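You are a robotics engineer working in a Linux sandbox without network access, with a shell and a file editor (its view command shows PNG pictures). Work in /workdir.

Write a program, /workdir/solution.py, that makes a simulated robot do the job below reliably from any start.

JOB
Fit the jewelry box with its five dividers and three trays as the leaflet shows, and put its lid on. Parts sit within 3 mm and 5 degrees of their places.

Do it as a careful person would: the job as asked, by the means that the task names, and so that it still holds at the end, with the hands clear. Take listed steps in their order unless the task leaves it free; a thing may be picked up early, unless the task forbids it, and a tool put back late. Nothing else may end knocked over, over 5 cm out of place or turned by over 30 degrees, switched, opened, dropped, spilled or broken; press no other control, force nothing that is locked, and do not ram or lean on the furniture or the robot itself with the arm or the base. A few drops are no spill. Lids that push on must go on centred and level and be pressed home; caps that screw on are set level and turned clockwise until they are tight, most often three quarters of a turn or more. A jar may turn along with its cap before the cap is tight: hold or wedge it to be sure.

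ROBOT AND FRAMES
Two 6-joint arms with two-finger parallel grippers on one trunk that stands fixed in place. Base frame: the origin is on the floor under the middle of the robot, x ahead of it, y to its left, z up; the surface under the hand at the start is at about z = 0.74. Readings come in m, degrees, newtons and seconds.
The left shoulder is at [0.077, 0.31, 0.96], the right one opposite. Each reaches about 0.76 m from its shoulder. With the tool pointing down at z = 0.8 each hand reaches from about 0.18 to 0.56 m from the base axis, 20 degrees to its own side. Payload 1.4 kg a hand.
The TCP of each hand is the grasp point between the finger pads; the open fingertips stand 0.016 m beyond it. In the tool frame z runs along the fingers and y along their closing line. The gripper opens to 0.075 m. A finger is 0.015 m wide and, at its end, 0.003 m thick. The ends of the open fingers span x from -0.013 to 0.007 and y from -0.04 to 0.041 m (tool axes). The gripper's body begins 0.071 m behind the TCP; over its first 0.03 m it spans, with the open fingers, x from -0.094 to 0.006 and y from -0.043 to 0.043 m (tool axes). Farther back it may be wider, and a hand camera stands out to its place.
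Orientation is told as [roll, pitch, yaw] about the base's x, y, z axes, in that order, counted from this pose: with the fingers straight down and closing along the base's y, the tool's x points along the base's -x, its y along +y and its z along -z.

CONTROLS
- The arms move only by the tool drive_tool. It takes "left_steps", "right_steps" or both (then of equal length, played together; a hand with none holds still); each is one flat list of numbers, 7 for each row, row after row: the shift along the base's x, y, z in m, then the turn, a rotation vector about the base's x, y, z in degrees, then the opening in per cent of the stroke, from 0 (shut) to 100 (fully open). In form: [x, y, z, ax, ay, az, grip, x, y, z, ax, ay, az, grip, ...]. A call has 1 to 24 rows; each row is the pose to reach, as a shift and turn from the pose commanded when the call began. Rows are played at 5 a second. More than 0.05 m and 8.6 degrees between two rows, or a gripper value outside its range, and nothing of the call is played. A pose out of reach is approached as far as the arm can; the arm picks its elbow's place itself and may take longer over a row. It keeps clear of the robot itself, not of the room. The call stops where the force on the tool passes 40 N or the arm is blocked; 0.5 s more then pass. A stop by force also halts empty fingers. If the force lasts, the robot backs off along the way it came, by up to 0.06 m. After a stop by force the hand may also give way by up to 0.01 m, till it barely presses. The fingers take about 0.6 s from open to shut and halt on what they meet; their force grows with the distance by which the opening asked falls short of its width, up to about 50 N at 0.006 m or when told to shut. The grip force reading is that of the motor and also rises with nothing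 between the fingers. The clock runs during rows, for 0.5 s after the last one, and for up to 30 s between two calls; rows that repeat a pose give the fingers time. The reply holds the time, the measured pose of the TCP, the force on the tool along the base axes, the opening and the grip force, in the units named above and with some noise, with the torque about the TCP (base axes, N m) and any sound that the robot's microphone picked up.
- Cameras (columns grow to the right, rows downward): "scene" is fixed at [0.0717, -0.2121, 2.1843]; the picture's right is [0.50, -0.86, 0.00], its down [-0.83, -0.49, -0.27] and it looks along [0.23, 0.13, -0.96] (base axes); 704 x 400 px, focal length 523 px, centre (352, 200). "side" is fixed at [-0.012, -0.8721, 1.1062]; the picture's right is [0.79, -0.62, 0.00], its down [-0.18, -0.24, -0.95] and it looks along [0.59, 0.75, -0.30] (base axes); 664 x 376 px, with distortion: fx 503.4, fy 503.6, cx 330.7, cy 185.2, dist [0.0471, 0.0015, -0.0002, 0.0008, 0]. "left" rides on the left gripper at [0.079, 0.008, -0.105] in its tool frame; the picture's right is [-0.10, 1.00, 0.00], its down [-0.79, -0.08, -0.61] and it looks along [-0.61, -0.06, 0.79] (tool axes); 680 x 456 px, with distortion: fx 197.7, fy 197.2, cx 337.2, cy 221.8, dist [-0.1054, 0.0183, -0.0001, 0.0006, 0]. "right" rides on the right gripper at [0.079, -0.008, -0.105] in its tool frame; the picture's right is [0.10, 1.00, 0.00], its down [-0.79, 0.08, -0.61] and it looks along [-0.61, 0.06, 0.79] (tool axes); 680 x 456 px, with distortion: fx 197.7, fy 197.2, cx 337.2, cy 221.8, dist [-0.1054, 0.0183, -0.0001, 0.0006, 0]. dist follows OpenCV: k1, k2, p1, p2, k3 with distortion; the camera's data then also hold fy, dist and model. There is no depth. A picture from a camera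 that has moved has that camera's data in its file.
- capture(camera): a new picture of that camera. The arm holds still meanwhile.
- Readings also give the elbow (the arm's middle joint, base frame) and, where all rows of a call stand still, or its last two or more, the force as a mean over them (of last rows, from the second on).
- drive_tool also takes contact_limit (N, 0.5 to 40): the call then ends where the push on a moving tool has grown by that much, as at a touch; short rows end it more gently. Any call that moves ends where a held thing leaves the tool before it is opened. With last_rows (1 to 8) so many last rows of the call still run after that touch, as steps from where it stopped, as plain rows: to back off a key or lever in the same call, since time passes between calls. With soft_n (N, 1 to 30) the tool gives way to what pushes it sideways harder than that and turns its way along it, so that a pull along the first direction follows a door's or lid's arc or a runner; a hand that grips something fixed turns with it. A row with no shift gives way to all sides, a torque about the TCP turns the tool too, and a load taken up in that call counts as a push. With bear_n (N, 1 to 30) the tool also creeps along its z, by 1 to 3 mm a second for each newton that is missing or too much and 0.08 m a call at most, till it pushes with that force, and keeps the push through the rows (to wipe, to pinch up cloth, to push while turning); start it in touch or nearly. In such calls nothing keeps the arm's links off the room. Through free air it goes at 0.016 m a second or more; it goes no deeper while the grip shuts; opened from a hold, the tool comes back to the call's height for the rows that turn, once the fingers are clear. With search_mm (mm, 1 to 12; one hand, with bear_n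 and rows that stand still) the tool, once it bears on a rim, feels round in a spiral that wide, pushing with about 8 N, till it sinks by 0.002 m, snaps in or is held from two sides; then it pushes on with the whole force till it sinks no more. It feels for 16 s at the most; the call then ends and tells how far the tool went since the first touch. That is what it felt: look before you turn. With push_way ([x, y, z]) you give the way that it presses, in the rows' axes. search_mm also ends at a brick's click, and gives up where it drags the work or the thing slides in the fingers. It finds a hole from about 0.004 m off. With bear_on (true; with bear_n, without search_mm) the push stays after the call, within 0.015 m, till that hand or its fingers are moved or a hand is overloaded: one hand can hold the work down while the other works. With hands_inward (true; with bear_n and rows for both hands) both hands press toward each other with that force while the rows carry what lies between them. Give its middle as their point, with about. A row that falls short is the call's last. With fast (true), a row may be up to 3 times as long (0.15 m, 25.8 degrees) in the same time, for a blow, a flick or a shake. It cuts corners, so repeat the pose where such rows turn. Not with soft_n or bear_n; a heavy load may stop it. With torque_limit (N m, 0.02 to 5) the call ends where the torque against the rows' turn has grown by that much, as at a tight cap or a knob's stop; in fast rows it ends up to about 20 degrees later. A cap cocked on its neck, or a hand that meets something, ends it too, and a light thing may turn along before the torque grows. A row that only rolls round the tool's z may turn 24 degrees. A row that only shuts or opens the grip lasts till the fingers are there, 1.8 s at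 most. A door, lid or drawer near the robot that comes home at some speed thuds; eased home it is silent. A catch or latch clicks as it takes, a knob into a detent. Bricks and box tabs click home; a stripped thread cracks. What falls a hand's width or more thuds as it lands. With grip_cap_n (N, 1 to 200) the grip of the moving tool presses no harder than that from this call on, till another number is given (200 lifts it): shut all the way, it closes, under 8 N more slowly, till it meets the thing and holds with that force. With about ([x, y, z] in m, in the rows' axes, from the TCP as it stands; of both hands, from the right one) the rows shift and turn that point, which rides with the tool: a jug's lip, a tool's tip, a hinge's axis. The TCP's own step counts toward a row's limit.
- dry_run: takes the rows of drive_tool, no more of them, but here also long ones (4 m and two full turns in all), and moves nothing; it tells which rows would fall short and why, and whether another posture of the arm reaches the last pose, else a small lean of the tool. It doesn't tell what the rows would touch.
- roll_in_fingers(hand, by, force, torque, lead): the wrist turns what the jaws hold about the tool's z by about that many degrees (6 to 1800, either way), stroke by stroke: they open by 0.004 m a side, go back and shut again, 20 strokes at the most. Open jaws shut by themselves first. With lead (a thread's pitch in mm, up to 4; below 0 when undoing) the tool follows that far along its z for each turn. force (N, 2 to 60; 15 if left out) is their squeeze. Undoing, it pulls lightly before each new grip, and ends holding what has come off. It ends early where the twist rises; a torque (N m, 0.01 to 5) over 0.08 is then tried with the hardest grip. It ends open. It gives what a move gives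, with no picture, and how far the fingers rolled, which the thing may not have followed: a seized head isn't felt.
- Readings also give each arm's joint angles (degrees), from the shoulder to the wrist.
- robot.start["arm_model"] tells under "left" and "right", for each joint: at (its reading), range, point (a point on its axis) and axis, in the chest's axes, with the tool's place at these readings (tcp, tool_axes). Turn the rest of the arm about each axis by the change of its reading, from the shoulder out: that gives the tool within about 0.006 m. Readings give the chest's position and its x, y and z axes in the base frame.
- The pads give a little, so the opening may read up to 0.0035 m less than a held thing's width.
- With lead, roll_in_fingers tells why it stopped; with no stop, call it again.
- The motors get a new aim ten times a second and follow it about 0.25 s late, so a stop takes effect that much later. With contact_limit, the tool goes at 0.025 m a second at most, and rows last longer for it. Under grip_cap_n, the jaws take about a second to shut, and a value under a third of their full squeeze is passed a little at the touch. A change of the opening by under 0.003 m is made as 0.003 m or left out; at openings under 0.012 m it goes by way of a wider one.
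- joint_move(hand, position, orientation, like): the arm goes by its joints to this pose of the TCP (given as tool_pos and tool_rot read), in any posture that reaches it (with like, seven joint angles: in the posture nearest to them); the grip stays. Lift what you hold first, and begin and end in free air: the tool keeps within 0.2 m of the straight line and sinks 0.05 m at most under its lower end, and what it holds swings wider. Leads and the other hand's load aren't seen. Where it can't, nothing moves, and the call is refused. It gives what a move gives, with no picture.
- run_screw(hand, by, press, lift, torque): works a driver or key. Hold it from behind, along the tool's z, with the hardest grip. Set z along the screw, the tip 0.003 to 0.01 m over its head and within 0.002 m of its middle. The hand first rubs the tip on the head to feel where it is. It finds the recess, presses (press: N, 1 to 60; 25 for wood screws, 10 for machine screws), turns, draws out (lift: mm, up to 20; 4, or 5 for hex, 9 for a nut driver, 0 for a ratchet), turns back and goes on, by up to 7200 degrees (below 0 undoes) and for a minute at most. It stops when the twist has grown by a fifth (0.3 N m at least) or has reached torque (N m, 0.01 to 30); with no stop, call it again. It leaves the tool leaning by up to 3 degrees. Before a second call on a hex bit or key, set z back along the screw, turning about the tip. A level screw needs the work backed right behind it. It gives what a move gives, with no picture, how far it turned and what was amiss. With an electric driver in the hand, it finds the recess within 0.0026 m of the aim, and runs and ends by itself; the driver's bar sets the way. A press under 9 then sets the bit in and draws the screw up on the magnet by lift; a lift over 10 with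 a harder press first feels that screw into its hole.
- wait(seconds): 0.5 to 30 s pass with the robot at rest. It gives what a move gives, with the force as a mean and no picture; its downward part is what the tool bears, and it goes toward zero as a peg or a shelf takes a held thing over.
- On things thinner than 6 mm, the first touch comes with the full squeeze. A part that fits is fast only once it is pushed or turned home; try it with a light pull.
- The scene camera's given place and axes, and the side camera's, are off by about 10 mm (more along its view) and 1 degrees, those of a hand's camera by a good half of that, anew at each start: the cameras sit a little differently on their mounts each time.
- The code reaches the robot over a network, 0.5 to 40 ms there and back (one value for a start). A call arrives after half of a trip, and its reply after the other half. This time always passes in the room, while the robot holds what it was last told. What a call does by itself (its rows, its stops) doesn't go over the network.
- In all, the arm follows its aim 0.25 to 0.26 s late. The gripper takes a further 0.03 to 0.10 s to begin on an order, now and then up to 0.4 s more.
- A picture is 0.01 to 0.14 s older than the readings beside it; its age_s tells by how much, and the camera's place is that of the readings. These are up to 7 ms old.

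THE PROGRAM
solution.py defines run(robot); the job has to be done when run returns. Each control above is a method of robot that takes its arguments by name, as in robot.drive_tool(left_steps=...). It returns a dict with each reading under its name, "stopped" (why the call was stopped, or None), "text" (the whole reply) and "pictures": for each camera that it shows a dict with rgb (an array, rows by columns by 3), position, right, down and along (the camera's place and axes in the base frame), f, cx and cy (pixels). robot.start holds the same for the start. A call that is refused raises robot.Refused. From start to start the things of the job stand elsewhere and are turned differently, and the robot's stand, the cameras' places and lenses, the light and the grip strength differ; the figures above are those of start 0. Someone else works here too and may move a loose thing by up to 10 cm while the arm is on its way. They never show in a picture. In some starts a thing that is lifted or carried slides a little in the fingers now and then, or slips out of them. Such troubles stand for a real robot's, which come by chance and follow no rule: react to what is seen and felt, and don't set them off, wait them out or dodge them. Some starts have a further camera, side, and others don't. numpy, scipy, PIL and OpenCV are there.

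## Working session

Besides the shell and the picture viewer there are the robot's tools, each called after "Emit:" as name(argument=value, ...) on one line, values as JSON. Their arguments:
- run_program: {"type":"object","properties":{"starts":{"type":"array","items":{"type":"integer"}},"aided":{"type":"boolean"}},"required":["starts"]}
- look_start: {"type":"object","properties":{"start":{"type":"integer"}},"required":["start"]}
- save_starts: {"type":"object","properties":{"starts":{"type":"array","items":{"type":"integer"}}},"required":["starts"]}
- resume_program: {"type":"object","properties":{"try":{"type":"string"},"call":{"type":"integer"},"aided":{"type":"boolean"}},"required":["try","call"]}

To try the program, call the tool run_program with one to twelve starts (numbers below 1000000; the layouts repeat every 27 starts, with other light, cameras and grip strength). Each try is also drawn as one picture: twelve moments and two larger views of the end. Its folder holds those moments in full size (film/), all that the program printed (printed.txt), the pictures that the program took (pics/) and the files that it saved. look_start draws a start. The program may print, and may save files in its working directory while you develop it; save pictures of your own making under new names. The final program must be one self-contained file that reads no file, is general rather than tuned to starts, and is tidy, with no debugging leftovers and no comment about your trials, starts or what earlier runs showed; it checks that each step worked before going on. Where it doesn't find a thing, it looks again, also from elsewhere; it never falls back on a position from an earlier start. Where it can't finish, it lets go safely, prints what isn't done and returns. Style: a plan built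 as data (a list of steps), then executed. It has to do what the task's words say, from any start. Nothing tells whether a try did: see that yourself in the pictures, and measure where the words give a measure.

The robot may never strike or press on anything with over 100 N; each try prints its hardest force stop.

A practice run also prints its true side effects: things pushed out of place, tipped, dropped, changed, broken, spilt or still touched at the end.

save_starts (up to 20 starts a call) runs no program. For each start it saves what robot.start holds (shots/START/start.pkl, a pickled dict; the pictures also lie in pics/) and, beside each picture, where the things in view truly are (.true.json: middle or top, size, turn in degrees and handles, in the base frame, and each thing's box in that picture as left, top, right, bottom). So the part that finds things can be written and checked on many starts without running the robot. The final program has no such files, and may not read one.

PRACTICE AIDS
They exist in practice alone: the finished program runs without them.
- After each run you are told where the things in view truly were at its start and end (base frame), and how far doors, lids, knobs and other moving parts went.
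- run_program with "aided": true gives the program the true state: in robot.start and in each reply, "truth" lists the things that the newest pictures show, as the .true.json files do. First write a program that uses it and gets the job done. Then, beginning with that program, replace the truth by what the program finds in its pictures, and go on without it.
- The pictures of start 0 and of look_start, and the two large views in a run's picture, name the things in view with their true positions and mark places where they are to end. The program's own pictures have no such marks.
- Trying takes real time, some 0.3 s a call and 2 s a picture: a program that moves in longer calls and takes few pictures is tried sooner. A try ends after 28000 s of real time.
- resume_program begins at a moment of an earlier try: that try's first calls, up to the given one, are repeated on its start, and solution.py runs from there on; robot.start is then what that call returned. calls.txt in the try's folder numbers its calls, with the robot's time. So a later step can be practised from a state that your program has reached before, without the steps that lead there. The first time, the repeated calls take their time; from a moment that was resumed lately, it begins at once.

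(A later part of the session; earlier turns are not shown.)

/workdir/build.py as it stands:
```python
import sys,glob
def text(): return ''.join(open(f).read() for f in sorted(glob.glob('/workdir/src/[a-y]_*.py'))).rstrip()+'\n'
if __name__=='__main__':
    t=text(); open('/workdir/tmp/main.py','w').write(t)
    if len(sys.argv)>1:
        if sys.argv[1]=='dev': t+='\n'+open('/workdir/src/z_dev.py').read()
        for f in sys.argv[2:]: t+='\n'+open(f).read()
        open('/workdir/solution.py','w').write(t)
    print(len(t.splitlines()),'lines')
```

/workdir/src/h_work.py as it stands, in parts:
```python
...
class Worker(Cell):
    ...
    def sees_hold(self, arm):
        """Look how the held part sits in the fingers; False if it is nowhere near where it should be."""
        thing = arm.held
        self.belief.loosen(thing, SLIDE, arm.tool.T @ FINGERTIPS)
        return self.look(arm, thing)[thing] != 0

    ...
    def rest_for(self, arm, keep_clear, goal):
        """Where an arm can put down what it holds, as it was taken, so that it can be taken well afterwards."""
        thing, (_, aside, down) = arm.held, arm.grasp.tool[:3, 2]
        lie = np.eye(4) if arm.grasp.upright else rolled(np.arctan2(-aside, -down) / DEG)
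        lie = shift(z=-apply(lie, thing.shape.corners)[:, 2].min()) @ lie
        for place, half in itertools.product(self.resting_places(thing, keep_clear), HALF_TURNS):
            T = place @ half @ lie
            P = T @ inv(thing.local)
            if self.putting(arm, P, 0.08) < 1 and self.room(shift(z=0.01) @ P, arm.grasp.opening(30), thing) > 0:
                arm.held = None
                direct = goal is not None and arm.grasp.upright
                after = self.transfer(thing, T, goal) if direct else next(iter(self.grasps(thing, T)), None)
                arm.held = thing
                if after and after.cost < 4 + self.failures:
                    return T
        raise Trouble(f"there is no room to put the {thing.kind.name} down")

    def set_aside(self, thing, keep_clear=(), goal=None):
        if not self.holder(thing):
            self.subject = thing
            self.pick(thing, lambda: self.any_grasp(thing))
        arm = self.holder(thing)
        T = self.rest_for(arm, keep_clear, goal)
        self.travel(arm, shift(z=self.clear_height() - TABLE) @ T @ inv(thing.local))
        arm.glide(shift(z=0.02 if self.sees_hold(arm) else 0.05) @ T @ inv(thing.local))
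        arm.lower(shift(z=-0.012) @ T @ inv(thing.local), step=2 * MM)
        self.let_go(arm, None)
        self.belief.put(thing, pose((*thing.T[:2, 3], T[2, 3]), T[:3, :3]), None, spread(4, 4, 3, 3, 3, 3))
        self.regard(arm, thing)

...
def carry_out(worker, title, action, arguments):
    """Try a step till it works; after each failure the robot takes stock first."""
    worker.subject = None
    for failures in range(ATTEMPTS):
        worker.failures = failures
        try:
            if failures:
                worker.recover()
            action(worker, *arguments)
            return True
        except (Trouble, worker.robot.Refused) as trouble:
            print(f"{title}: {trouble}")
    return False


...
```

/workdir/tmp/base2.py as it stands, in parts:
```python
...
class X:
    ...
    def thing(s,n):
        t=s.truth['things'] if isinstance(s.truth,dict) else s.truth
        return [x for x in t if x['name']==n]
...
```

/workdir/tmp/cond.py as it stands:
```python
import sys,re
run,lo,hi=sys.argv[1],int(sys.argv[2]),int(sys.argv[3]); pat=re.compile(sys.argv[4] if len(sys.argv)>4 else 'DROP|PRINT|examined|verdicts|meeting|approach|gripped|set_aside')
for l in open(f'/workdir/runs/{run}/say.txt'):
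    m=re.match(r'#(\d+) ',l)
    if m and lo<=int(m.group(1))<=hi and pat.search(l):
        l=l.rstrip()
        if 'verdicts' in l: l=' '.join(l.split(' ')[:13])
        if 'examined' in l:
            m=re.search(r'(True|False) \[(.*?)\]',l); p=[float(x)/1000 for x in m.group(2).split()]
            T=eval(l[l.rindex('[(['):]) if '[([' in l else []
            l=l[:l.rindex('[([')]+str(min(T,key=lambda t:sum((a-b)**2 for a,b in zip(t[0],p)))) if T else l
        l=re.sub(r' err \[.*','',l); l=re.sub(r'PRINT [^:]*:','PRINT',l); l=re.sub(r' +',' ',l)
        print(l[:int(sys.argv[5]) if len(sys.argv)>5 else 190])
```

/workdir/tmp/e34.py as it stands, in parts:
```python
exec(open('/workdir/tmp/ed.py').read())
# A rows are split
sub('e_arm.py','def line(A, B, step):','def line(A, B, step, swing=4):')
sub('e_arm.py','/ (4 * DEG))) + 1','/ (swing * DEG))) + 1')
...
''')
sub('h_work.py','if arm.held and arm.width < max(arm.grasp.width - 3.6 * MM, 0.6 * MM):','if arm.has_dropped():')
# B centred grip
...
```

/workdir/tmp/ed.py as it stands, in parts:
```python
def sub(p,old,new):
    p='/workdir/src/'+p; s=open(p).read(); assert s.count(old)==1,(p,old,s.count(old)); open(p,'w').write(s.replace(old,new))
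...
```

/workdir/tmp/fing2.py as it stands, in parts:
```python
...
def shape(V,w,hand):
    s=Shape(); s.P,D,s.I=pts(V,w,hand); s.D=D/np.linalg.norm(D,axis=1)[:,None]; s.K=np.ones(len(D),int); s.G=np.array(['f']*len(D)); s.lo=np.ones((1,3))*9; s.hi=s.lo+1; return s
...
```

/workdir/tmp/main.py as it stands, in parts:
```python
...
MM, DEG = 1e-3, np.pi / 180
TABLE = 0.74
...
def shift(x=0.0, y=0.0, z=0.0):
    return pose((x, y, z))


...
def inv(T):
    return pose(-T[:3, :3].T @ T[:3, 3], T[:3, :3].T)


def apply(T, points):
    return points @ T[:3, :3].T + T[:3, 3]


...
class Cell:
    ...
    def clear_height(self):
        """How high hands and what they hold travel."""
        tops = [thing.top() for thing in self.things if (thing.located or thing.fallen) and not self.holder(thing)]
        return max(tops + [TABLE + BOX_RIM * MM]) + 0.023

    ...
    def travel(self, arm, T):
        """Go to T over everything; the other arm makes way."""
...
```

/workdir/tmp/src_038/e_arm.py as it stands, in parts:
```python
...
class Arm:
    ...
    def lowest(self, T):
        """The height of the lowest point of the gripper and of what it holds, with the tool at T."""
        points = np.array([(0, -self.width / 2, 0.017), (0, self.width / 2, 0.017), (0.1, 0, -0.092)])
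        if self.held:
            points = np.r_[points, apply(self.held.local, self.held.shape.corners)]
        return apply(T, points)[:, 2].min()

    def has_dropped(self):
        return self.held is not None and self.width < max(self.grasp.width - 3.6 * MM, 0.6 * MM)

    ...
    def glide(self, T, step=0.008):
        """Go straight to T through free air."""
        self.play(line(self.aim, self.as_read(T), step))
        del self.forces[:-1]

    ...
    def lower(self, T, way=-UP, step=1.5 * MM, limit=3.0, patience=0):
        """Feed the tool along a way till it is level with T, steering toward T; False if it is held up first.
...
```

View /workdir/runs/039_start173/film.png

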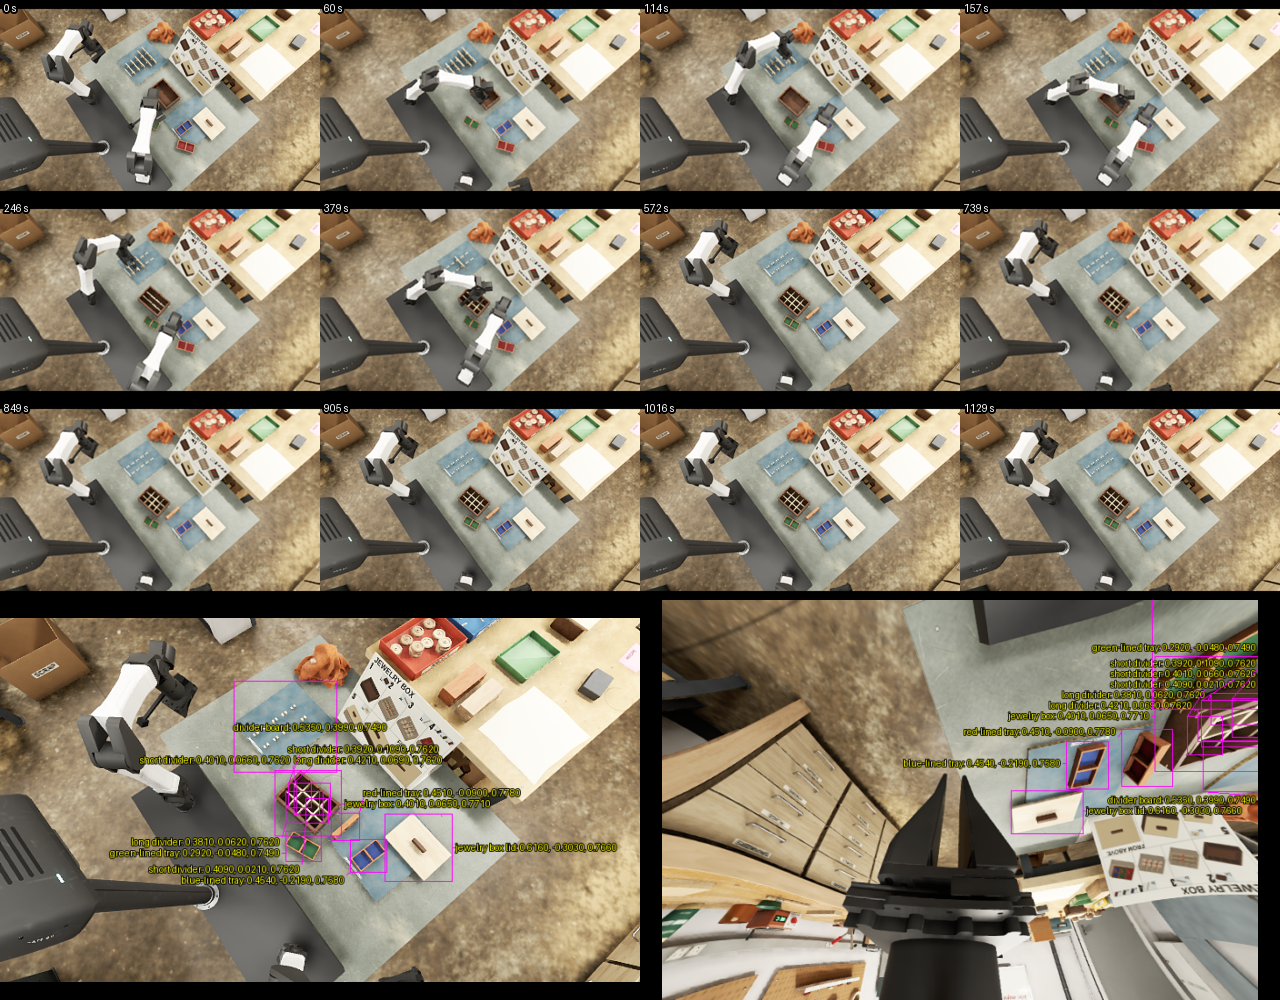

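```bash
cd /workdir; cp -r src tmp/src_039; python - <<'E'
exec(open('/workdir/tmp/ed.py').read())
sub('e_arm.py','''    def has_dropped(self):''','''    def setting(self, T):
        """The tool pose that sets the held part down at T, or just over T if the fingers reach below the part."""
        P = T @ inv(self.held.local)
        return shift(z=apply(T, self.held.shape.corners)[:, 2].min() - self.lowest(P)) @ P

    def has_dropped(self):''')
sub('h_work.py','''            T = place @ half @ lie
            P = T @ inv(thing.local)
''','''            T = place @ half @ lie
            P = arm.setting(T)
''')
sub('h_work.py','''        self.travel(arm, shift(z=self.clear_height() - TABLE) @ T @ inv(thing.local))
        arm.glide(shift(z=0.02 if self.sees_hold(arm) else 0.05) @ T @ inv(thing.local))
        arm.lower(shift(z=-0.012) @ T @ inv(thing.local), step=2 * MM)
''','''        self.travel(arm, shift(z=self.clear_height() - TABLE) @ arm.setting(T))
        arm.glide(shift(z=0.02 if self.sees_hold(arm) else 0.05) @ arm.setting(T))
        arm.lower(shift(z=-0.012) @ arm.setting(T), step=2 * MM)
''')
E
cat tmp/x_res.py; cat tmp/x_div.py; cat tmp/res.txt; sed -n 700,706p runs/039_start169/calls.txt | cut -c1-150; ls runs/039_start169/snap | grep -E '_070'
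```

```text
def _run(robot):
    import json
    at = np.array(robot.start['pictures']['scene']['position'])
    run_, n_, k_ = min((l.split() for l in open('/workdir/tmp/res.txt')), key=lambda l: np.linalg.norm(at - json.load(open(f'/workdir/runs/{l[0]}/pics/000_scene.json' if os.path.exists(f'/workdir/runs/{l[0]}/pics/000_scene.json') else sorted(__import__('glob').glob(f'/workdir/runs/{l[0]}/pics/*_scene.json'))[0]))['position']))
    TAP.n = int(n_)
    w = Load(open(f'/workdir/runs/{run_}/snap/snap_{int(n_):04d}.pkl', 'rb')).load(); WORKER[0] = w
    for t in w.things:
        t.__dict__.setdefault('troubles', 0)
    w.shoot(*w.arms)
    left = list(PLAN[int(k_):])
    try: w.recover()
    except Trouble as e: print(e)
    while left and carry_out(w, *left[0]): left.pop(0)
    carry_out(w, "clear the hands", Worker.finish, ())
    print("not done: " + "; ".join(step[0] for step in left) if left else "done")
del PLAN[7:]
034_start140 608 6
034_start135 167 3
034_start142 429 6
034_start141 252 4
700 777.0 s drive_tool
701 782.3 s drive_tool
702 786.4 s drive_tool
703 786.4 s capture
704 795.2 s wait
705 795.2 s capture
706 795.6 s capture
snap_0703.pkl
snap_0705.pkl
snap_0706.pkl
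snap_0707.pkl
snap_0708.pkl
snap_0709.pkl
step_0703.pkl
step_0706.pkl
step_0707.pkl
step_0708.pkl
step_0709.pkl
```

```bash
cd /workdir; echo '039_start169 703 5' > tmp/res.txt; python build.py dev tmp/x_res.py tmp/x_div.py
```

```text
2149 lines
```

Emit:
resume_program(try="039_start169", call=703, aided=true)

```text
start 169: the program ran to its end; ended at 1260 s after 450 calls; force stops 0; side effects: none; picture: runs/040_start169/film.png
truly, at the start (base frame, m): jewelry box middle [0.554, 0.078, 0.771], turned -104.0 degrees; long divider middle [0.602, 0.389, 0.763], turned -91.0 degrees; long divider middle [0.65, 0.388, 0.763], turned -91.0 degrees; short divider middle [0.458, 0.39, 0.763], turned -91.0 degrees; short divider middle [0.506, 0.389, 0.763], turned -91.0 degrees; short divider middle [0.554, 0.389, 0.763], turned -91.0 degrees; red-lined tray middle [0.491, -0.358, 0.758], turned 80.0 degrees; green-lined tray middle [0.381, -0.096, 0.754], turned -93.0 degrees; blue-lined tray middle [0.443, -0.235, 0.758], turned -2.0 degrees; jewelry box lid middle [0.721, -0.269, 0.766], turned 130.0 degrees; tray board middle [0.578, -0.224, 0.744], turned -91.0 degrees; divider board middle [0.578, 0.389, 0.749], turned -91.0 degrees
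truly, at the end (base frame, m): jewelry box middle [0.366, 0.065, 0.771], turned -81.0 degrees; long divider middle [0.386, 0.069, 0.762], turned -81.0 degrees; long divider middle [0.345, 0.062, 0.762], turned -81.0 degrees; short divider middle [0.358, 0.11, 0.762], turned -171.0 degrees; short divider middle [0.366, 0.065, 0.762], turned 9.0 degrees; short divider middle [0.373, 0.021, 0.762], turned 9.0 degrees; red-lined tray middle [0.491, -0.358, 0.758], turned 80.0 degrees; green-lined tray middle [0.381, -0.096, 0.754], turned -93.0 degrees; blue-lined tray middle [0.443, -0.235, 0.758], turned -2.0 degrees; jewelry box lid middle [0.721, -0.269, 0.766], turned 130.0 degrees; divider board middle [0.573, 0.387, 0.749], turned -91.0 degrees
#1033 fit the left short divider: the short does not go down
#1153 done
#1153 end t=1260 real=1288
```

```bash
cd /workdir; python tmp/cond.py 040_start169 700 1160 'PRINT|DROP|approach|gripped|hold|meeting|examined|set_aside|watch|===' 200| head -70
```

```text
#707 ==== put_in ('short', 0, 0, 90) t=788 real=718
#707 set_aside short
#710 hold [ 3.9 -0.1 -31.5 -1.1 -1.9 -0.8] w 4.4
#730 approach short right pitch 0 roll 0 w 6.0 cost 0.2 [ 299.3 -481. 738.7] 179
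#747 gripped w 5.3 miss [ 0.5 -1.8 1.4 -0.4 -0.2 0.1]
#751 hold [ 0. -0.4 -1.3 0.4 0.3 -0.1] w 5.3
#759 watch R:short 0.98/31/s0 R:box 0.89/461/s4 L:box 0.93/386/s0 L:short 1.00/111/s0 rel [ 3.6 -4.8 73.7 -2.5 -2.6 0. ] ERR [0.7 0.3 0.4]
#770 watch R:short 0.96/27/s0 R:box 0.87/475/s1 L:box 0.94/338/s0 L:short 1.00/96/s0 rel [ 1.4 0. 58.6 0. -0.5 0.2] ERR [0.3 0.2 0.4]
#774 watch R:short 0.98/28/s0 R:box 0.86/476/s1 L:box 0.92/341/s0 L:short 1.00/97/s0 rel [ 1.1 0.2 57.1 0.1 -0.4 0.2] ERR [ 1. 0.2 -0.1]
#786 watch R:short 0.93/24/s0 R:box 0.86/479/s1 L:box 0.93/375/s0 L:short 0.97/46/s0 rel [ 0.4 -0.5 49.2 0.2 -0. -0. ] ERR [-0.4 0.6 -0. ]
#812 watch R:short?- R:box 0.90/401/s0 L:box 0.89/369/s0 L:short?- rel [ 0.3 0.1 0.4 -0.1 0.1 -0.1] ERR [0.4 0.1 0.2]
#818 watch L:box 0.90/456/s0 R:box 0.87/470/s2 R:short 1.00/63/s0 L:short?- rel [ 0.4 -0. 0.2 -0.1 0.2 -0.1] ERR [0.4 0. 0. ]
#818 ==== put_in ('short', -45, 0, 90) t=890 real=834
#818 approach short left pitch 85 roll 0 w 28.0 cost 0.0 [484.5 389.2 761.5] 85
#837 gripped w 27.0 miss [-0.4 0.1 3.2 0.6 0.1 -0.1]
#841 hold [ 0.5 -0.1 -2.9 -1.7 0.1 0.3] w 27.0
#841 meeting left [ 450.7 -202. 934.4] [ 36.6 76.4 43.2 -21.4 21.8 82.7] taker [ 18.8 8.7 101.7 52.8 101. 32.2] gap 43
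#845 approach short right pitch 20 roll 0 w 6.0 cost 1.8 [ 401.8 -200.8 921.6] -15
#863 gripped w 5.4 miss [-0.6 -0.2 3.2 -0.3 -0.2 -0.3]
#870 hold [ 0.5 0.1 -4.8 0.9 1.4 -0.6] w 5.3
#877 watch R:short 0.76/43/s1>0.79/60/s4 R:box 0.93/539/s12 L:box 0.90/352/s0 L:short 0.84/114/s35>0.84/112/s2 rel [15.5 -3.6 74.6 -2.2 -2.9 1.1] ERR [ 0.7 10.8 -1.6]
#887 watch R:short 0.80/68/s3 R:box 0.92/534/s3 L:box 0.91/345/s1 L:short 0.96/54/s0 rel [ 1.1 -9.2 61.5 -0.5 -0. -0.2] ERR [0.4 0.3 0.3]
#893 watch R:short 0.97/41/s0 R:box 0.94/519/s7 L:box 0.93/344/s0 L:short 0.85/40/s1 rel [-1.4 -4.3 57. -0.2 0.2 -0.2] ERR [ 1.1 -0.4 0.8]
#905 watch R:short 1.00/46/s0 R:box 0.95/500/s1 L:box 0.94/349/s0 L:short 0.97/32/s0 rel [-1.2 -1.7 54.4 -0.2 0.3 0.2] ERR [0.9 0.2 0.2]
#916 watch R:short 0.95/50/s0 R:box 0.94/513/s0 L:box 0.90/322/s0 L:short 0.96/46/s0 rel [ 1.1 -0.2 62.2 -0.3 -0.3 -0.1] ERR [0.8 0.1 0. ]
#922 watch R:short 0.92/46/s0 R:box 0.94/507/s1 L:box 0.93/340/s0 L:short 1.00/46/s0 rel [ 0.5 0.5 57.3 0.1 0. -0. ] ERR [ 0.1 -0.3 0.1]
#935 watch R:short 0.98/35/s0 R:box 0.95/495/s0 L:box 0.93/355/s0 L:short 0.94/36/s0 rel [ 0.3 0.2 48.9 -0. -0.3 0. ] ERR [-0.2 -0.5 0.7]
#960 watch R:short?- R:box 0.93/414/s1 L:box 0.90/395/s0 L:short?- rel [-0. 0.5 14.8 0.4 -0. 0.2] ERR [ 0.5 -0.5 -0.4]
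#967 watch R:short?- R:box 0.92/415/s1 L:box 0.91/395/s0 L:short?- rel [-0.1 0.3 15.2 0.4 -0.2 0.2] ERR [-0.6 -0.5 -0. ]
#979 watch R:short?- R:box 0.94/415/s0 L:box 0.90/397/s0 L:short?- rel [ 0.1 -0.4 14.8 0.1 -0. -0.1] ERR [-0.4 -1.1 0.6]
#988 watch R:short?- R:box 0.93/420/s1 L:box 0.93/395/s0 L:short?- rel [ 0.1 -0.3 14.7 0. -0.4 0.2] ERR [-0.3 -0. 0.5]
#1002 watch R:short?- R:box 0.94/418/s1 L:box 0.92/397/s0 L:short?- rel [ 0.1 -0.2 14.8 -0.1 -0. 0. ] ERR [-0.2 0. 0.6]
#1009 watch R:short?- R:box 0.93/415/s1 L:box 0.92/392/s0 L:short?- rel [ 0.2 -0.3 14.9 0.1 -0.5 0.3] ERR [-0.2 -0.1 0.7]
#1021 watch R:short?- R:box 0.93/418/s0 L:box 0.90/399/s0 L:short?- rel [-0. -0.1 15. -0.1 0. 0. ] ERR [-0.4 -0.1 -0.2]
#1031 watch R:short?- R:box 0.94/415/s1 L:box 0.91/399/s0 L:short?- rel [-0.2 0.1 14.6 0.4 0.2 -0. ] ERR [ 0.4 -0.1 0.4]
#1033 PRINT the short does not go down
#1038 ==== put_in ('short', -45, 0, 90) t=1142 real=1166
#1040 hold [ 15.1 -0.2 -13.4 0.4 5.8 -0.4] w 5.3
#1040 set_aside short
#1043 hold [ 15.1 -0.2 -12.2 0.4 6.4 -0.3] w 5.3
#1061 approach short right pitch 15 roll 0 w 6.0 cost 1.0 [ 301.7 -481.3 742.4] 44
#1078 gripped w 5.3 miss [ 1.8 -0.7 -0. -0.6 0.3 0. ]
#1082 hold [-2.1 -0.3 0.4 -0.1 -0.1 -0.2] w 5.3
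#1090 watch R:short 0.87/32/s0 R:box 0.88/516/s8 L:box 0.88/325/s0 L:short 0.95/96/s0 rel [ 4.9 -3.8 71.8 -3.8 -2.5 -0.5] ERR [0.3 0.8 0.6]
#1100 watch R:short 0.98/29/s0 R:box 0.88/518/s3 L:box 0.90/327/s0 L:short 0.94/57/s0 rel [ 1.4 0.7 61.2 0.2 -0.2 -0.1] ERR [-0.2 -0.1 -0. ]
#1106 watch R:short 1.00/34/s0 R:box 0.88/521/s1 L:box 0.92/339/s0 L:short 0.86/43/s0 rel [ 0.3 1.1 57.7 0.3 -0.2 -0.1] ERR [-0.3 0.1 0.5]
#1116 watch R:short 1.00/33/s0 R:box 0.94/496/s0 L:box 0.94/371/s0 L:short 0.99/29/s0 rel [ 0.4 0.1 47.9 0.1 -0.3 0.1] ERR [-0.1 0.1 0.7]
#1144 watch R:short?- R:box 0.93/411/s0 L:box 0.88/354/s1 L:short?- rel [ 0. -0.1 0.4 0.1 0. -0. ] ERR [0.7 0.8 0.2]
#1150 watch R:box 0.90/511/s3 L:box 0.89/438/s0 R:short 1.00/68/s0 L:short?- rel [ 0.1 -0.1 0.3 0.1 0.2 -0.1] ERR [0.8 0.8 0.1]
#1153 PRINT done
#1153 PRINT end t=1260 real=1288
```

```bash
cd /workdir; cat src/a_geometry.py src/b_shapes.py src/d_spot.py; cat build.py
```

```text
"""Fit a jewelry box with its dividers and trays and put its lid on.

The scene camera finds the things roughly. Their edges in the hand cameras then
give their poses, which one Kalman filter keeps together with the errors of both
hands. Lengths are in metres, except in the tables of shapes and grips (mm).
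"""
import functools
import itertools
from dataclasses import dataclass, replace

import cv2
import numpy as np
from scipy.spatial.transform import Rotation

MM, DEG = 1e-3, np.pi / 180
TABLE = 0.74
SIDE = {"left": 1, "right": -1}
UP = np.array([0, 0, 1.0])
DIVIDERS, TRAYS, BOARDS = ("long", "short"), ("red", "green", "blue"), ("rack", "board")


# ---------------------------------------------------------------- geometry

def rot(vector):
    return Rotation.from_rotvec(vector).as_matrix()


def pose(p=(0, 0, 0), R=np.eye(3)):
    T = np.eye(4)
    T[:3, :3], T[:3, 3] = R, p
    return T


def shift(x=0.0, y=0.0, z=0.0):
    return pose((x, y, z))


def turn(axis, degrees):
    i, j = {"x": (1, 2), "y": (2, 0), "z": (0, 1)}[axis]
    T = np.eye(4)
    T[i, i] = T[j, j] = np.cos(degrees * DEG)
    T[j, i] = np.sin(degrees * DEG)
    T[i, j] = -T[j, i]
    return T


def flat(x, y, z, yaw):
    return shift(x, y, z) @ turn("z", yaw)


def yaw_of(T):
    return np.arctan2(T[1, 0], T[0, 0]) / DEG


def roll_of(T):
    return np.arctan2(T[2, 1], T[2, 2]) / DEG


def inv(T):
    return pose(-T[:3, :3].T @ T[:3, 3], T[:3, :3].T)


def apply(T, points):
    return points @ T[:3, :3].T + T[:3, 3]


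def as_pose(step):
    return pose(step[:3], rot(step[3:]))


def as_step(T):
    return np.r_[T[:3, 3], Rotation.from_matrix(T[:3, :3]).as_rotvec()]


def between(A, B):
    """Shift and rotation vector from pose A to pose B, in the axes that both are given in."""
    return as_step(pose(B[:3, 3] - A[:3, 3], B[:3, :3] @ A[:3, :3].T))


def distance(A, B):
    """The level distance between two poses."""
    return np.linalg.norm(A[:2, 3] - B[:2, 3])


def is_near(A, B):
    """Whether two level poses are much the same, either way round."""
    return distance(A, B) < 0.011 and abs(A[:3, 0] @ B[:3, 0]) > np.cos(5 * DEG)


def moved(T, step):
    return pose(T[:3, 3] + step[:3], rot(step[3:]) @ T[:3, :3])


def carry_over(X):
    """The matrix that turns a small step about the axes of the pose X into one about the axes that X is given in."""
    R = X[:3, :3]
    return np.block([[R, np.cross(X[:3, 3], R.T).T], [0 * R, R]])


def spread(*values):
    """Standard deviations of a pose from three values in mm and three in degrees."""
    return np.array(values) * np.repeat([MM, DEG], 3)


def unit(vectors):
    return vectors / (np.linalg.norm(vectors, axis=-1, keepdims=True) + 1e-12)


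def cheapest(options):
    """The choice that costs least among (cost, choice) pairs; None if there are none."""
    return min(options, key=lambda option: option[0], default=(0, None))[1]


DOWN = turn("y", 180)
HALF_TURNS = (np.eye(4), turn("z", 180))


# ---------------------------------------------------------------- kinematics

UPPER_ARM, FOREARM, WRIST = 0.264, np.array([-0.06, 0, 0.245]), 0.074
TOOL = np.array([0.044, 0, 0.1663])
JOINT_RANGE = np.array([[-145, -85, 5, -85, 5, -115], [170, 115, 172, 85, 175, 115]])


def joints_for(hand, T):
    """Joint angles for a tool pose, and the margin (degrees) to the nearest limit of reach."""
    side = SIDE[hand]
    wrist = T[:3, 3] - T[:3, :3] @ TOOL - [0.06, 0.3 * side, 0.96]
    azimuth = np.arctan2(wrist[1], wrist[0])
    R = turn("z", -azimuth / DEG)[:3, :3] @ T[:3, :3]
    pitch = np.arctan2(R[0, 2], R[2, 2]) % (2 * np.pi)
    out = np.hypot(*wrist[:2]) - 0.02 - WRIST * np.sin(pitch)
    up = wrist[2] - WRIST * np.cos(pitch)
    fore = np.linalg.norm(FOREARM)
    cosine = (out ** 2 + up ** 2 - UPPER_ARM ** 2 - fore ** 2) / (2 * UPPER_ARM * fore)
    bend = np.arccos(np.clip(cosine, -1, 1))
    shoulder = np.arctan2(out, up) - np.arctan2(fore * np.sin(bend), UPPER_ARM + fore * np.cos(bend))
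    elbow = bend + np.arctan2(-FOREARM[0], FOREARM[2])
    q = np.array([-side * azimuth, shoulder, elbow, pitch - shoulder - elbow,
                  np.pi / 2 + side * np.arcsin(np.clip(R[1, 2], -1, 1)),
                  -side * np.arctan2(R[1, 0], R[1, 1])]) / DEG
    return q, min((q - JOINT_RANGE[0]).min(), (JOINT_RANGE[1] - q).min(), (0.985 - cosine) * 120)


def tool_at(hand, q):
    side = SIDE[hand]
    T = shift(0.06, 0.3 * side, 0.96) @ turn("z", -side * q[0]) @ shift(x=0.02)
    T = T @ turn("y", q[1]) @ shift(z=UPPER_ARM) @ turn("y", q[2]) @ pose(FOREARM)
    T = T @ turn("y", q[3]) @ shift(z=WRIST)
    return T @ turn("x", -side * (q[4] - 90)) @ turn("z", -side * q[5]) @ pose(TOOL)


def within_limits(hand, T):
    """The pose T, or one near it that keeps all joints inside their ranges."""
    return tool_at(hand, joints_for(hand, T)[0].clip(JOINT_RANGE[0] + 0.5, JOINT_RANGE[1] - 0.5))


# ---------------------------------------------------------------- shapes

# Colour of upward and of upright faces against the table: lightness, warmth, greenness (logarithms).
PAINTS = {
    "table": ((0, 0, 0), (0, 0, 0)),
    "board": ((-0.25, -0.55, 0), (-1.0, -0.4, 0)),
    "walnut": ((-1.0, 1.1, -0.25), (-2.2, 1.2, -0.3)),
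    "bottom": ((-1.9, 1.1, -0.25), (-2.2, 1.2, -0.3)),
    "maple": ((0.95, 0.3, -0.05), (-0.2, 0.5, -0.05)),
    "cherry": ((0.0, 1.7, -0.2), (-1.3, 1.9, -0.3)),
    "red": ((-1.5, 2.0, -1.2), (-1.3, 1.9, -0.3)),
    "green": ((-1.3, -0.35, 0.8), (-1.3, 1.9, -0.3)),
    "blue": ((-1.2, -1.9, -0.5), (-1.3, 1.9, -0.3)),
    "robot": ((-2.5, 0, 0), (-2.5, 0, 0)),
}
PAINT = {name: index for index, name in enumerate(PAINTS)}
COLOURS = np.array(list(PAINTS.values()), float)


class Shape:
    """A union of blocks, each given as (x range, y range, z range, paint)."""

    def __init__(self, blocks):
        corners = np.sort([block[:3] for block in blocks], axis=2) * MM
        self.lo, self.hi = corners[..., 0], corners[..., 1]
        self.paint = np.array([PAINT[block[3]] for block in blocks])
        self.bounds = np.array([self.lo.min(0), self.hi.max(0)])
        self.corners = np.array(list(itertools.product(*self.bounds.T)))

    def depth(self, points):
        """How deep each point lies in each block (negative outside)."""
        return np.minimum(points[..., None, :] - self.lo, self.hi - points[..., None, :]).min(-1)

    def outline(self, step):
        """Points on the blocks' edges and the axis along which each edge runs."""
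        found = []
        for lo, hi in zip(self.lo, self.hi):
            for axis in range(3):
                count = max(1, round((hi[axis] - lo[axis]) / step))
                ranges = list(zip(lo, hi))
                ranges[axis] = lo[axis] + (np.arange(count) + 0.5) / count * (hi[axis] - lo[axis])
                found += [(*point, axis) for point in itertools.product(*ranges)]
        found = np.array(found)
        return found[:, :3], found[:, 3].astype(int)

    def with_edges(self, step, radii=0):
        """Keep samples of the edges that can show, where the surface bends; a radius rounds a block's outer ones."""
        points, axes = self.outline(step * MM)
        u, v = np.eye(3)[(axes + 1) % 3], np.eye(3)[(axes + 2) % 3]
        quarters = np.array([a * u + b * v for a in (-1, 1) for b in (-1, 1)])
        filled = (self.depth(points + 1e-5 * quarters) > 0).any(-1)
        outward = -(quarters * filled[..., None]).sum(0) * (filled.sum(0) == 1)[:, None]
        bends = filled.sum(0) % 2 == 1
        self.points, self.along, self.outward = points[bends], np.eye(3)[axes[bends]], outward[bends]
        self.radii = np.broadcast_to(radii, len(self.lo))[self.depth(self.points).argmax(1)] * MM
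        return self

    def rounded(self, which, across):
        """Where edge samples seem to lie for an eye that sees them with the given ways across."""
        parts = self.outward[which] * across
        total, contour = parts.sum(1), abs(parts.sum(1)) > abs(parts).max(1)
        inset = self.radii[which] * np.where(contour, total - np.sign(total), 0.3 * total)
        return self.points[which] - inset[:, None] * across

    def cast(self, T, eye, rays):
        """Range, paint and uprightness of the face that each ray meets first."""
        origin, way = apply(inv(T), eye), (rays @ T[:3, :3])[:, None] + 1e-12
        a, b = (self.lo - origin) / way, (self.hi - origin) / way
        entry = np.minimum(a, b)
        near, far = entry.max(2), np.maximum(a, b).min(2)
        near = np.where((near < far) & (near > 0), near, np.inf)
        each, block = np.arange(len(rays)), near.argmin(1)
        return near[each, block], self.paint[block], abs(T[2, entry[each, block].argmax(1)]) < 0.7


def both(half):
    return -half, half


def spans(half, slots, width):
    """The stretches from -half to half that some slots leave."""
    ends = [-half] + [slot + side * width / 2 for slot in slots for side in (-1, 1)] + [half]
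    return list(zip(ends[::2], ends[1::2]))


SHORT_GROOVES, LONG_GROOVES = (-45, 0, 45), (-20.5, 20.5)
BOX_FLOOR, BOX_RIM, DIVIDER_HEIGHT, TRAY_HEIGHT = 8, 62, 27.6, 18
SLOT = 7.1


def box_shape():
    wall = (BOX_FLOOR, BOX_RIM)
    blocks = [(both(100), both(70), (0, BOX_FLOOR), "bottom")]
    for s in (-1, 1):
        blocks += [((92.1 * s, 100 * s), both(70), wall, "walnut"), (both(92.1), (62.1 * s, 70 * s), wall, "walnut")]
        blocks += [(x, (59.1 * s, 62.1 * s), wall, "walnut") for x in spans(89.1, SHORT_GROOVES, SLOT)]
        blocks += [((89.1 * s, 92.1 * s), y, wall, "walnut") for y in spans(62.1, LONG_GROOVES, SLOT)]
    return Shape(blocks).with_edges(3, 0.4)


def divider_shape(length, slots, back, teeth):
    blocks = [(both(length / 2), both(3), back, "maple")]
    return Shape(blocks + [(x, both(3), teeth, "maple") for x in spans(length / 2, slots, SLOT)]).with_edges(2, 0.4)


def tray_shape(lining):
    wall = (3.3, TRAY_HEIGHT)
    blocks = [(both(29), both(58), (0, 3.3), lining), (both(25), both(3), wall, "cherry")]
    for s in (-1, 1):
        blocks += [((25 * s, 29 * s), both(58), wall, "cherry"), (both(25), (54 * s, 58 * s), wall, "cherry")]
    return Shape(blocks).with_edges(2, 0.6)


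def lid_shape():
    return Shape([(both(88), both(58), (0, 5), "maple"), (both(100), both(70), (5, 12.8), "maple"),
                  (both(30), both(7), (12.9, 34), "walnut")]).with_edges(3, (0, 1, 4.6))


BOARD = both(140), both(160), (0, 9), "board"
RACK_SLOTS = {"short": (-120, -72, -24), "long": (24, 72)}


def rack_shape():
    posts = [((x - 5.7, x + 5.7), (y + 4.3 * s, y + 11.6 * s), (9, 18.5), "maple")
             for x in both(34.5) for slots in RACK_SLOTS.values() for y in slots for s in (-1, 1)]
    return Shape([BOARD] + posts).with_edges(5, 0.4)


def gripper_shape(width, with_camera=True):
    """A close hull of the fingers, the gripper's body and its camera, in the tool frame."""
    blocks = [((-95, 8), both(47), (-101, -59), "robot"), ((-80, -8), both(40), (-280, -101), "robot")]
    blocks += [((-8, 102), both(24), (-150, -92), "robot")] * with_camera
    for s in (-1, 1):
        inner = s * width / MM / 2
        for back, thick, z in ((-9, 3.5, (10, 16.5)), (-18, 5.3, (0, 10)), (-30, 7.7, (-13, 0)),
                               (-46, 16, (-33, -13)), (-65, 26, (-59, -33))):
            blocks.append(((back, 6), (inner, inner + s * thick), z, "robot"))
    return Shape(blocks)


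@functools.cache
def gripper_points(width):
    return gripper_shape(width).outline(12 * MM)[0]


# A finger's outline as its camera sees it: corners (y from the pad's face) and the way out of the finger.
FINGER_OUTLINE = (
    ([(5.3, 2.2, 15.9), (5.6, 3.3, 11.3), (5.8, 7.5, -13), (6, 15.8, -33), (5.8, 24.3, -53)], (0, 1, 0)),
    ([(0, 0.2, 14.4), (-6.2, 0.2, 13.7), (-18, 0.2, 0.3), (-32, 1.1, -15.6), (-43, 1.5, -30)], (-1, 0, 1)),
    ([(4.5, 0.2, 15.8), (4.5, 1.2, 15.6)], (0.3, 0, 1)),
)


# ---------------------------------------------------------------- finding things from afar

CELL = 2.5 * MM
WORKSPACE = np.array([[0.17, -0.74], [0.86, 0.74]])

# How surfaces look from above against the table: least and greatest lightness, warmth and greenness.
LOOKS = {
    "dark wood": ((-4, 0.4, -0.6), (-0.4, 1.9, 0.05)),
    "pale wood": ((0.38, -0.15, -0.35), (2.2, 0.9, 0.2)),
    "lath": ((-0.4, -0.45, -0.35), (2.2, 0.9, 0.2)),    # also has to be narrow, and lighter than what lies beside it
    "red wood": ((-1.5, 0.6, -1.2), (0.8, 2.6, 0.5)),
    "red": ((-3, 1.0, -2.5), (-0.4, 3.5, -0.65)),
    "green": ((-3, -1.0, 0.4), (-0.3, 0.6, 2.5)),
    "blue": ((-3, -3.5, -1.6), (-0.3, -1.05, -0.2)),
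    "board": ((-1.5, -1.1, -0.2), (0.6, -0.26, 0.22)),
    "table": ((-1.5, -0.22, -0.2), (0.6, 0.2, 0.2)),
    "wood": ((-4, 0.35, -2.5), (1.5, 3.5, 0.5)),
}


def patch(length, width, x=0, y=0):
    return x, y, length, width


BOARD_RIM = [("board", 1, patch(280, 320), patch(230, 270)), ("table", -1, patch(280, 320), patch(230, 270)),
             ("board", -1, patch(320, 360), patch(282, 322))]

# For each kind of thing the height at which its pattern is drawn, and its parts: (look, weight, patch, hole in it).
PATTERNS = {
    "box": (0.035, [("dark wood", 0.5, patch(204, 144), patch(180, 120)), ("wood", 0.5, patch(180, 120), None),
                    ("dark wood", -0.9, patch(250, 190), patch(208, 148))]),
    "lid": (0.020, [("pale wood", 0.7, patch(196, 136), patch(80, 40)), ("dark wood", 0.3, patch(50, 12), None),
                    ("pale wood", -0.7, patch(230, 170), patch(208, 148)), ("pale wood", -0.3, patch(50, 12), None)]),
    "board": (0.009, BOARD_RIM),
    "rack": (0.009, BOARD_RIM + [("lath", 0.5, patch(12, 170, x), None) for x in both(34.5)]),
    **{colour: (0.014, [(colour, 0.4, patch(44, 44, 0, 28), None), (colour, 0.4, patch(44, 44, 0, -28), None),
                        ("red wood", 0.2, patch(60, 118), patch(50, 108)),
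                        (colour, -0.8, patch(84, 142), patch(62, 120))])
       for colour in TRAYS},
    **{kind: (0.034, [("lath", 0.35, patch(length, 6), None), ("pale wood", 0.15, patch(length, 6), None),
                      ("lath", 0.5, patch(length - 4, 6), patch(0.7 * length, 8)),
                      ("lath", -0.7, patch(length, 48), patch(length, 32)),
                      ("lath", -0.6, patch(length + 56, 8), patch(length + 8, 8)),
                      ("pale wood", -0.7, patch(length, 110), patch(length, 32))])
       for kind, length in (("long", 182), ("short", 122))},
}
ENOUGH = {"board": 0.2, "rack": 0.3, "lid": 0.48}


def plan_view(view, height, region=WORKSPACE):
    """The picture's features laid onto a level plane, and where the picture shows that plane."""
    x, y = np.meshgrid(*(np.arange(a, b, CELL) for a, b in region.T), indexing="ij")
    points = apply(inv(view.camera.T), np.dstack([x, y, np.full_like(x, TABLE + height)]))
    pixels = view.pixels(points)
    return sample(view.features, pixels), view.shows(pixels) & (unit(points)[..., 2] > 0.35)


def table_colour(view):
    features, shown = plan_view(view, 0, np.array([[0.2, -0.55], [0.7, 0.55]]))
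    return np.median(features[shown], axis=0)


def likeness(features, look):
    low, high = np.array(LOOKS[look], np.float32)
    alike = (np.minimum(features - low, high - features) / np.float32([0.5, 0.4, 0.25]) + 0.5).clip(0, 1).prod(-1)
    if look == "lath":
        disc = cv2.getStructuringElement(cv2.MORPH_ELLIPSE, (15, 15))
        alike *= (2 * cv2.morphologyEx(features[..., 0], cv2.MORPH_TOPHAT, disc) - 0.4).clip(0, 1)
    return alike


def stencil(area, hole, yaw, half):
    x, y = np.mgrid[-half:half + 1, -half:half + 1] * CELL / MM
    cos, sin = np.cos(yaw * DEG), np.sin(yaw * DEG)
    u, v = x * cos + y * sin, y * cos - x * sin

    def inside(cx, cy, length, width):
        return (np.minimum(length / 2 - abs(u - cx), width / 2 - abs(v - cy)) * MM / CELL + 0.5).clip(0, 1)
    mask = inside(*area) * (1 - inside(*hole) if hole else 1)
    return (mask / mask.sum()).astype(np.float32)


def spot(view, pattern, count=10):
    """The best matches of a pattern in a view: (score, level pose at the pattern's height)."""
    height, parts = pattern
    features, shown = plan_view(view, height)
    maps = {look: likeness(features - view.white, look) * shown.astype(np.float32) for look, *_ in parts}
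    half = int(max(np.hypot(area[2], area[3]) for _, _, area, _ in parts) / 2 * MM / CELL) + 1
    yaws = np.arange(0, 180, 4.0)
    scores = np.array([sum(cv2.filter2D(maps[look], -1, sum(weight * stencil(area, hole, yaw, half)
                                                            for name, weight, area, hole in parts if name == look),
                                        borderType=cv2.BORDER_CONSTANT) for look in maps) for yaw in yaws])
    found, best = [], scores.max(0)
    for _ in range(count):
        i, j = np.unravel_index(best.argmax(), best.shape)
        k = scores[:, i, j].argmax()
        a, b, c = scores[[k - 1, k, (k + 1) % len(yaws)], i, j]
        yaw = yaws[k] + 2 * (a - c) / min(a - 2 * b + c, -1e-9)
        found.append((b, flat(*(WORKSPACE[0] + np.array([i, j]) * CELL), TABLE + height, yaw)))
        taken = stencil(patch(1.3 * parts[0][2][2], 2 * max(parts[0][2][3], 24)), None, yaw, 2 * half)
        mark = np.zeros_like(best)
        mark[i, j] = 1
        best[cv2.filter2D(mark, -1, taken / taken.max(), borderType=cv2.BORDER_CONSTANT) > 0.5] = -1
    return found


import sys,glob
def text(): return ''.join(open(f).read() for f in sorted(glob.glob('/workdir/src/[a-y]_*.py'))).rstrip()+'\n'
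if __name__=='__main__':
    t=text(); open('/workdir/tmp/main.py','w').write(t)
    if len(sys.argv)>1:
        if sys.argv[1]=='dev': t+='\n'+open('/workdir/src/z_dev.py').read()
        for f in sys.argv[2:]: t+='\n'+open(f).read()
        open('/workdir/solution.py','w').write(t)
    print(len(t.splitlines()),'lines')
```

```bash
cd /workdir; python - <<'E'
exec(open('/workdir/tmp/ed.py').read())
sub('h_work.py','except (Trouble, worker.robot.Refused) as trouble:','except (Trouble, ValueError, worker.robot.Refused) as trouble:')
E
python build.py final; python -c "import ast;ast.parse(open('solution.py').read())"; tail -5 solution.py; cp -r src tmp/src_041
```

```text
1996 lines
    worker, left = Worker(robot), list(PLAN)
    while left and carry_out(worker, *left[0]):
        left.pop(0)
    carry_out(worker, "clear the hands", Worker.finish, ())
    print("not done: " + "; ".join(step[0] for step in left) if left else "done")
```

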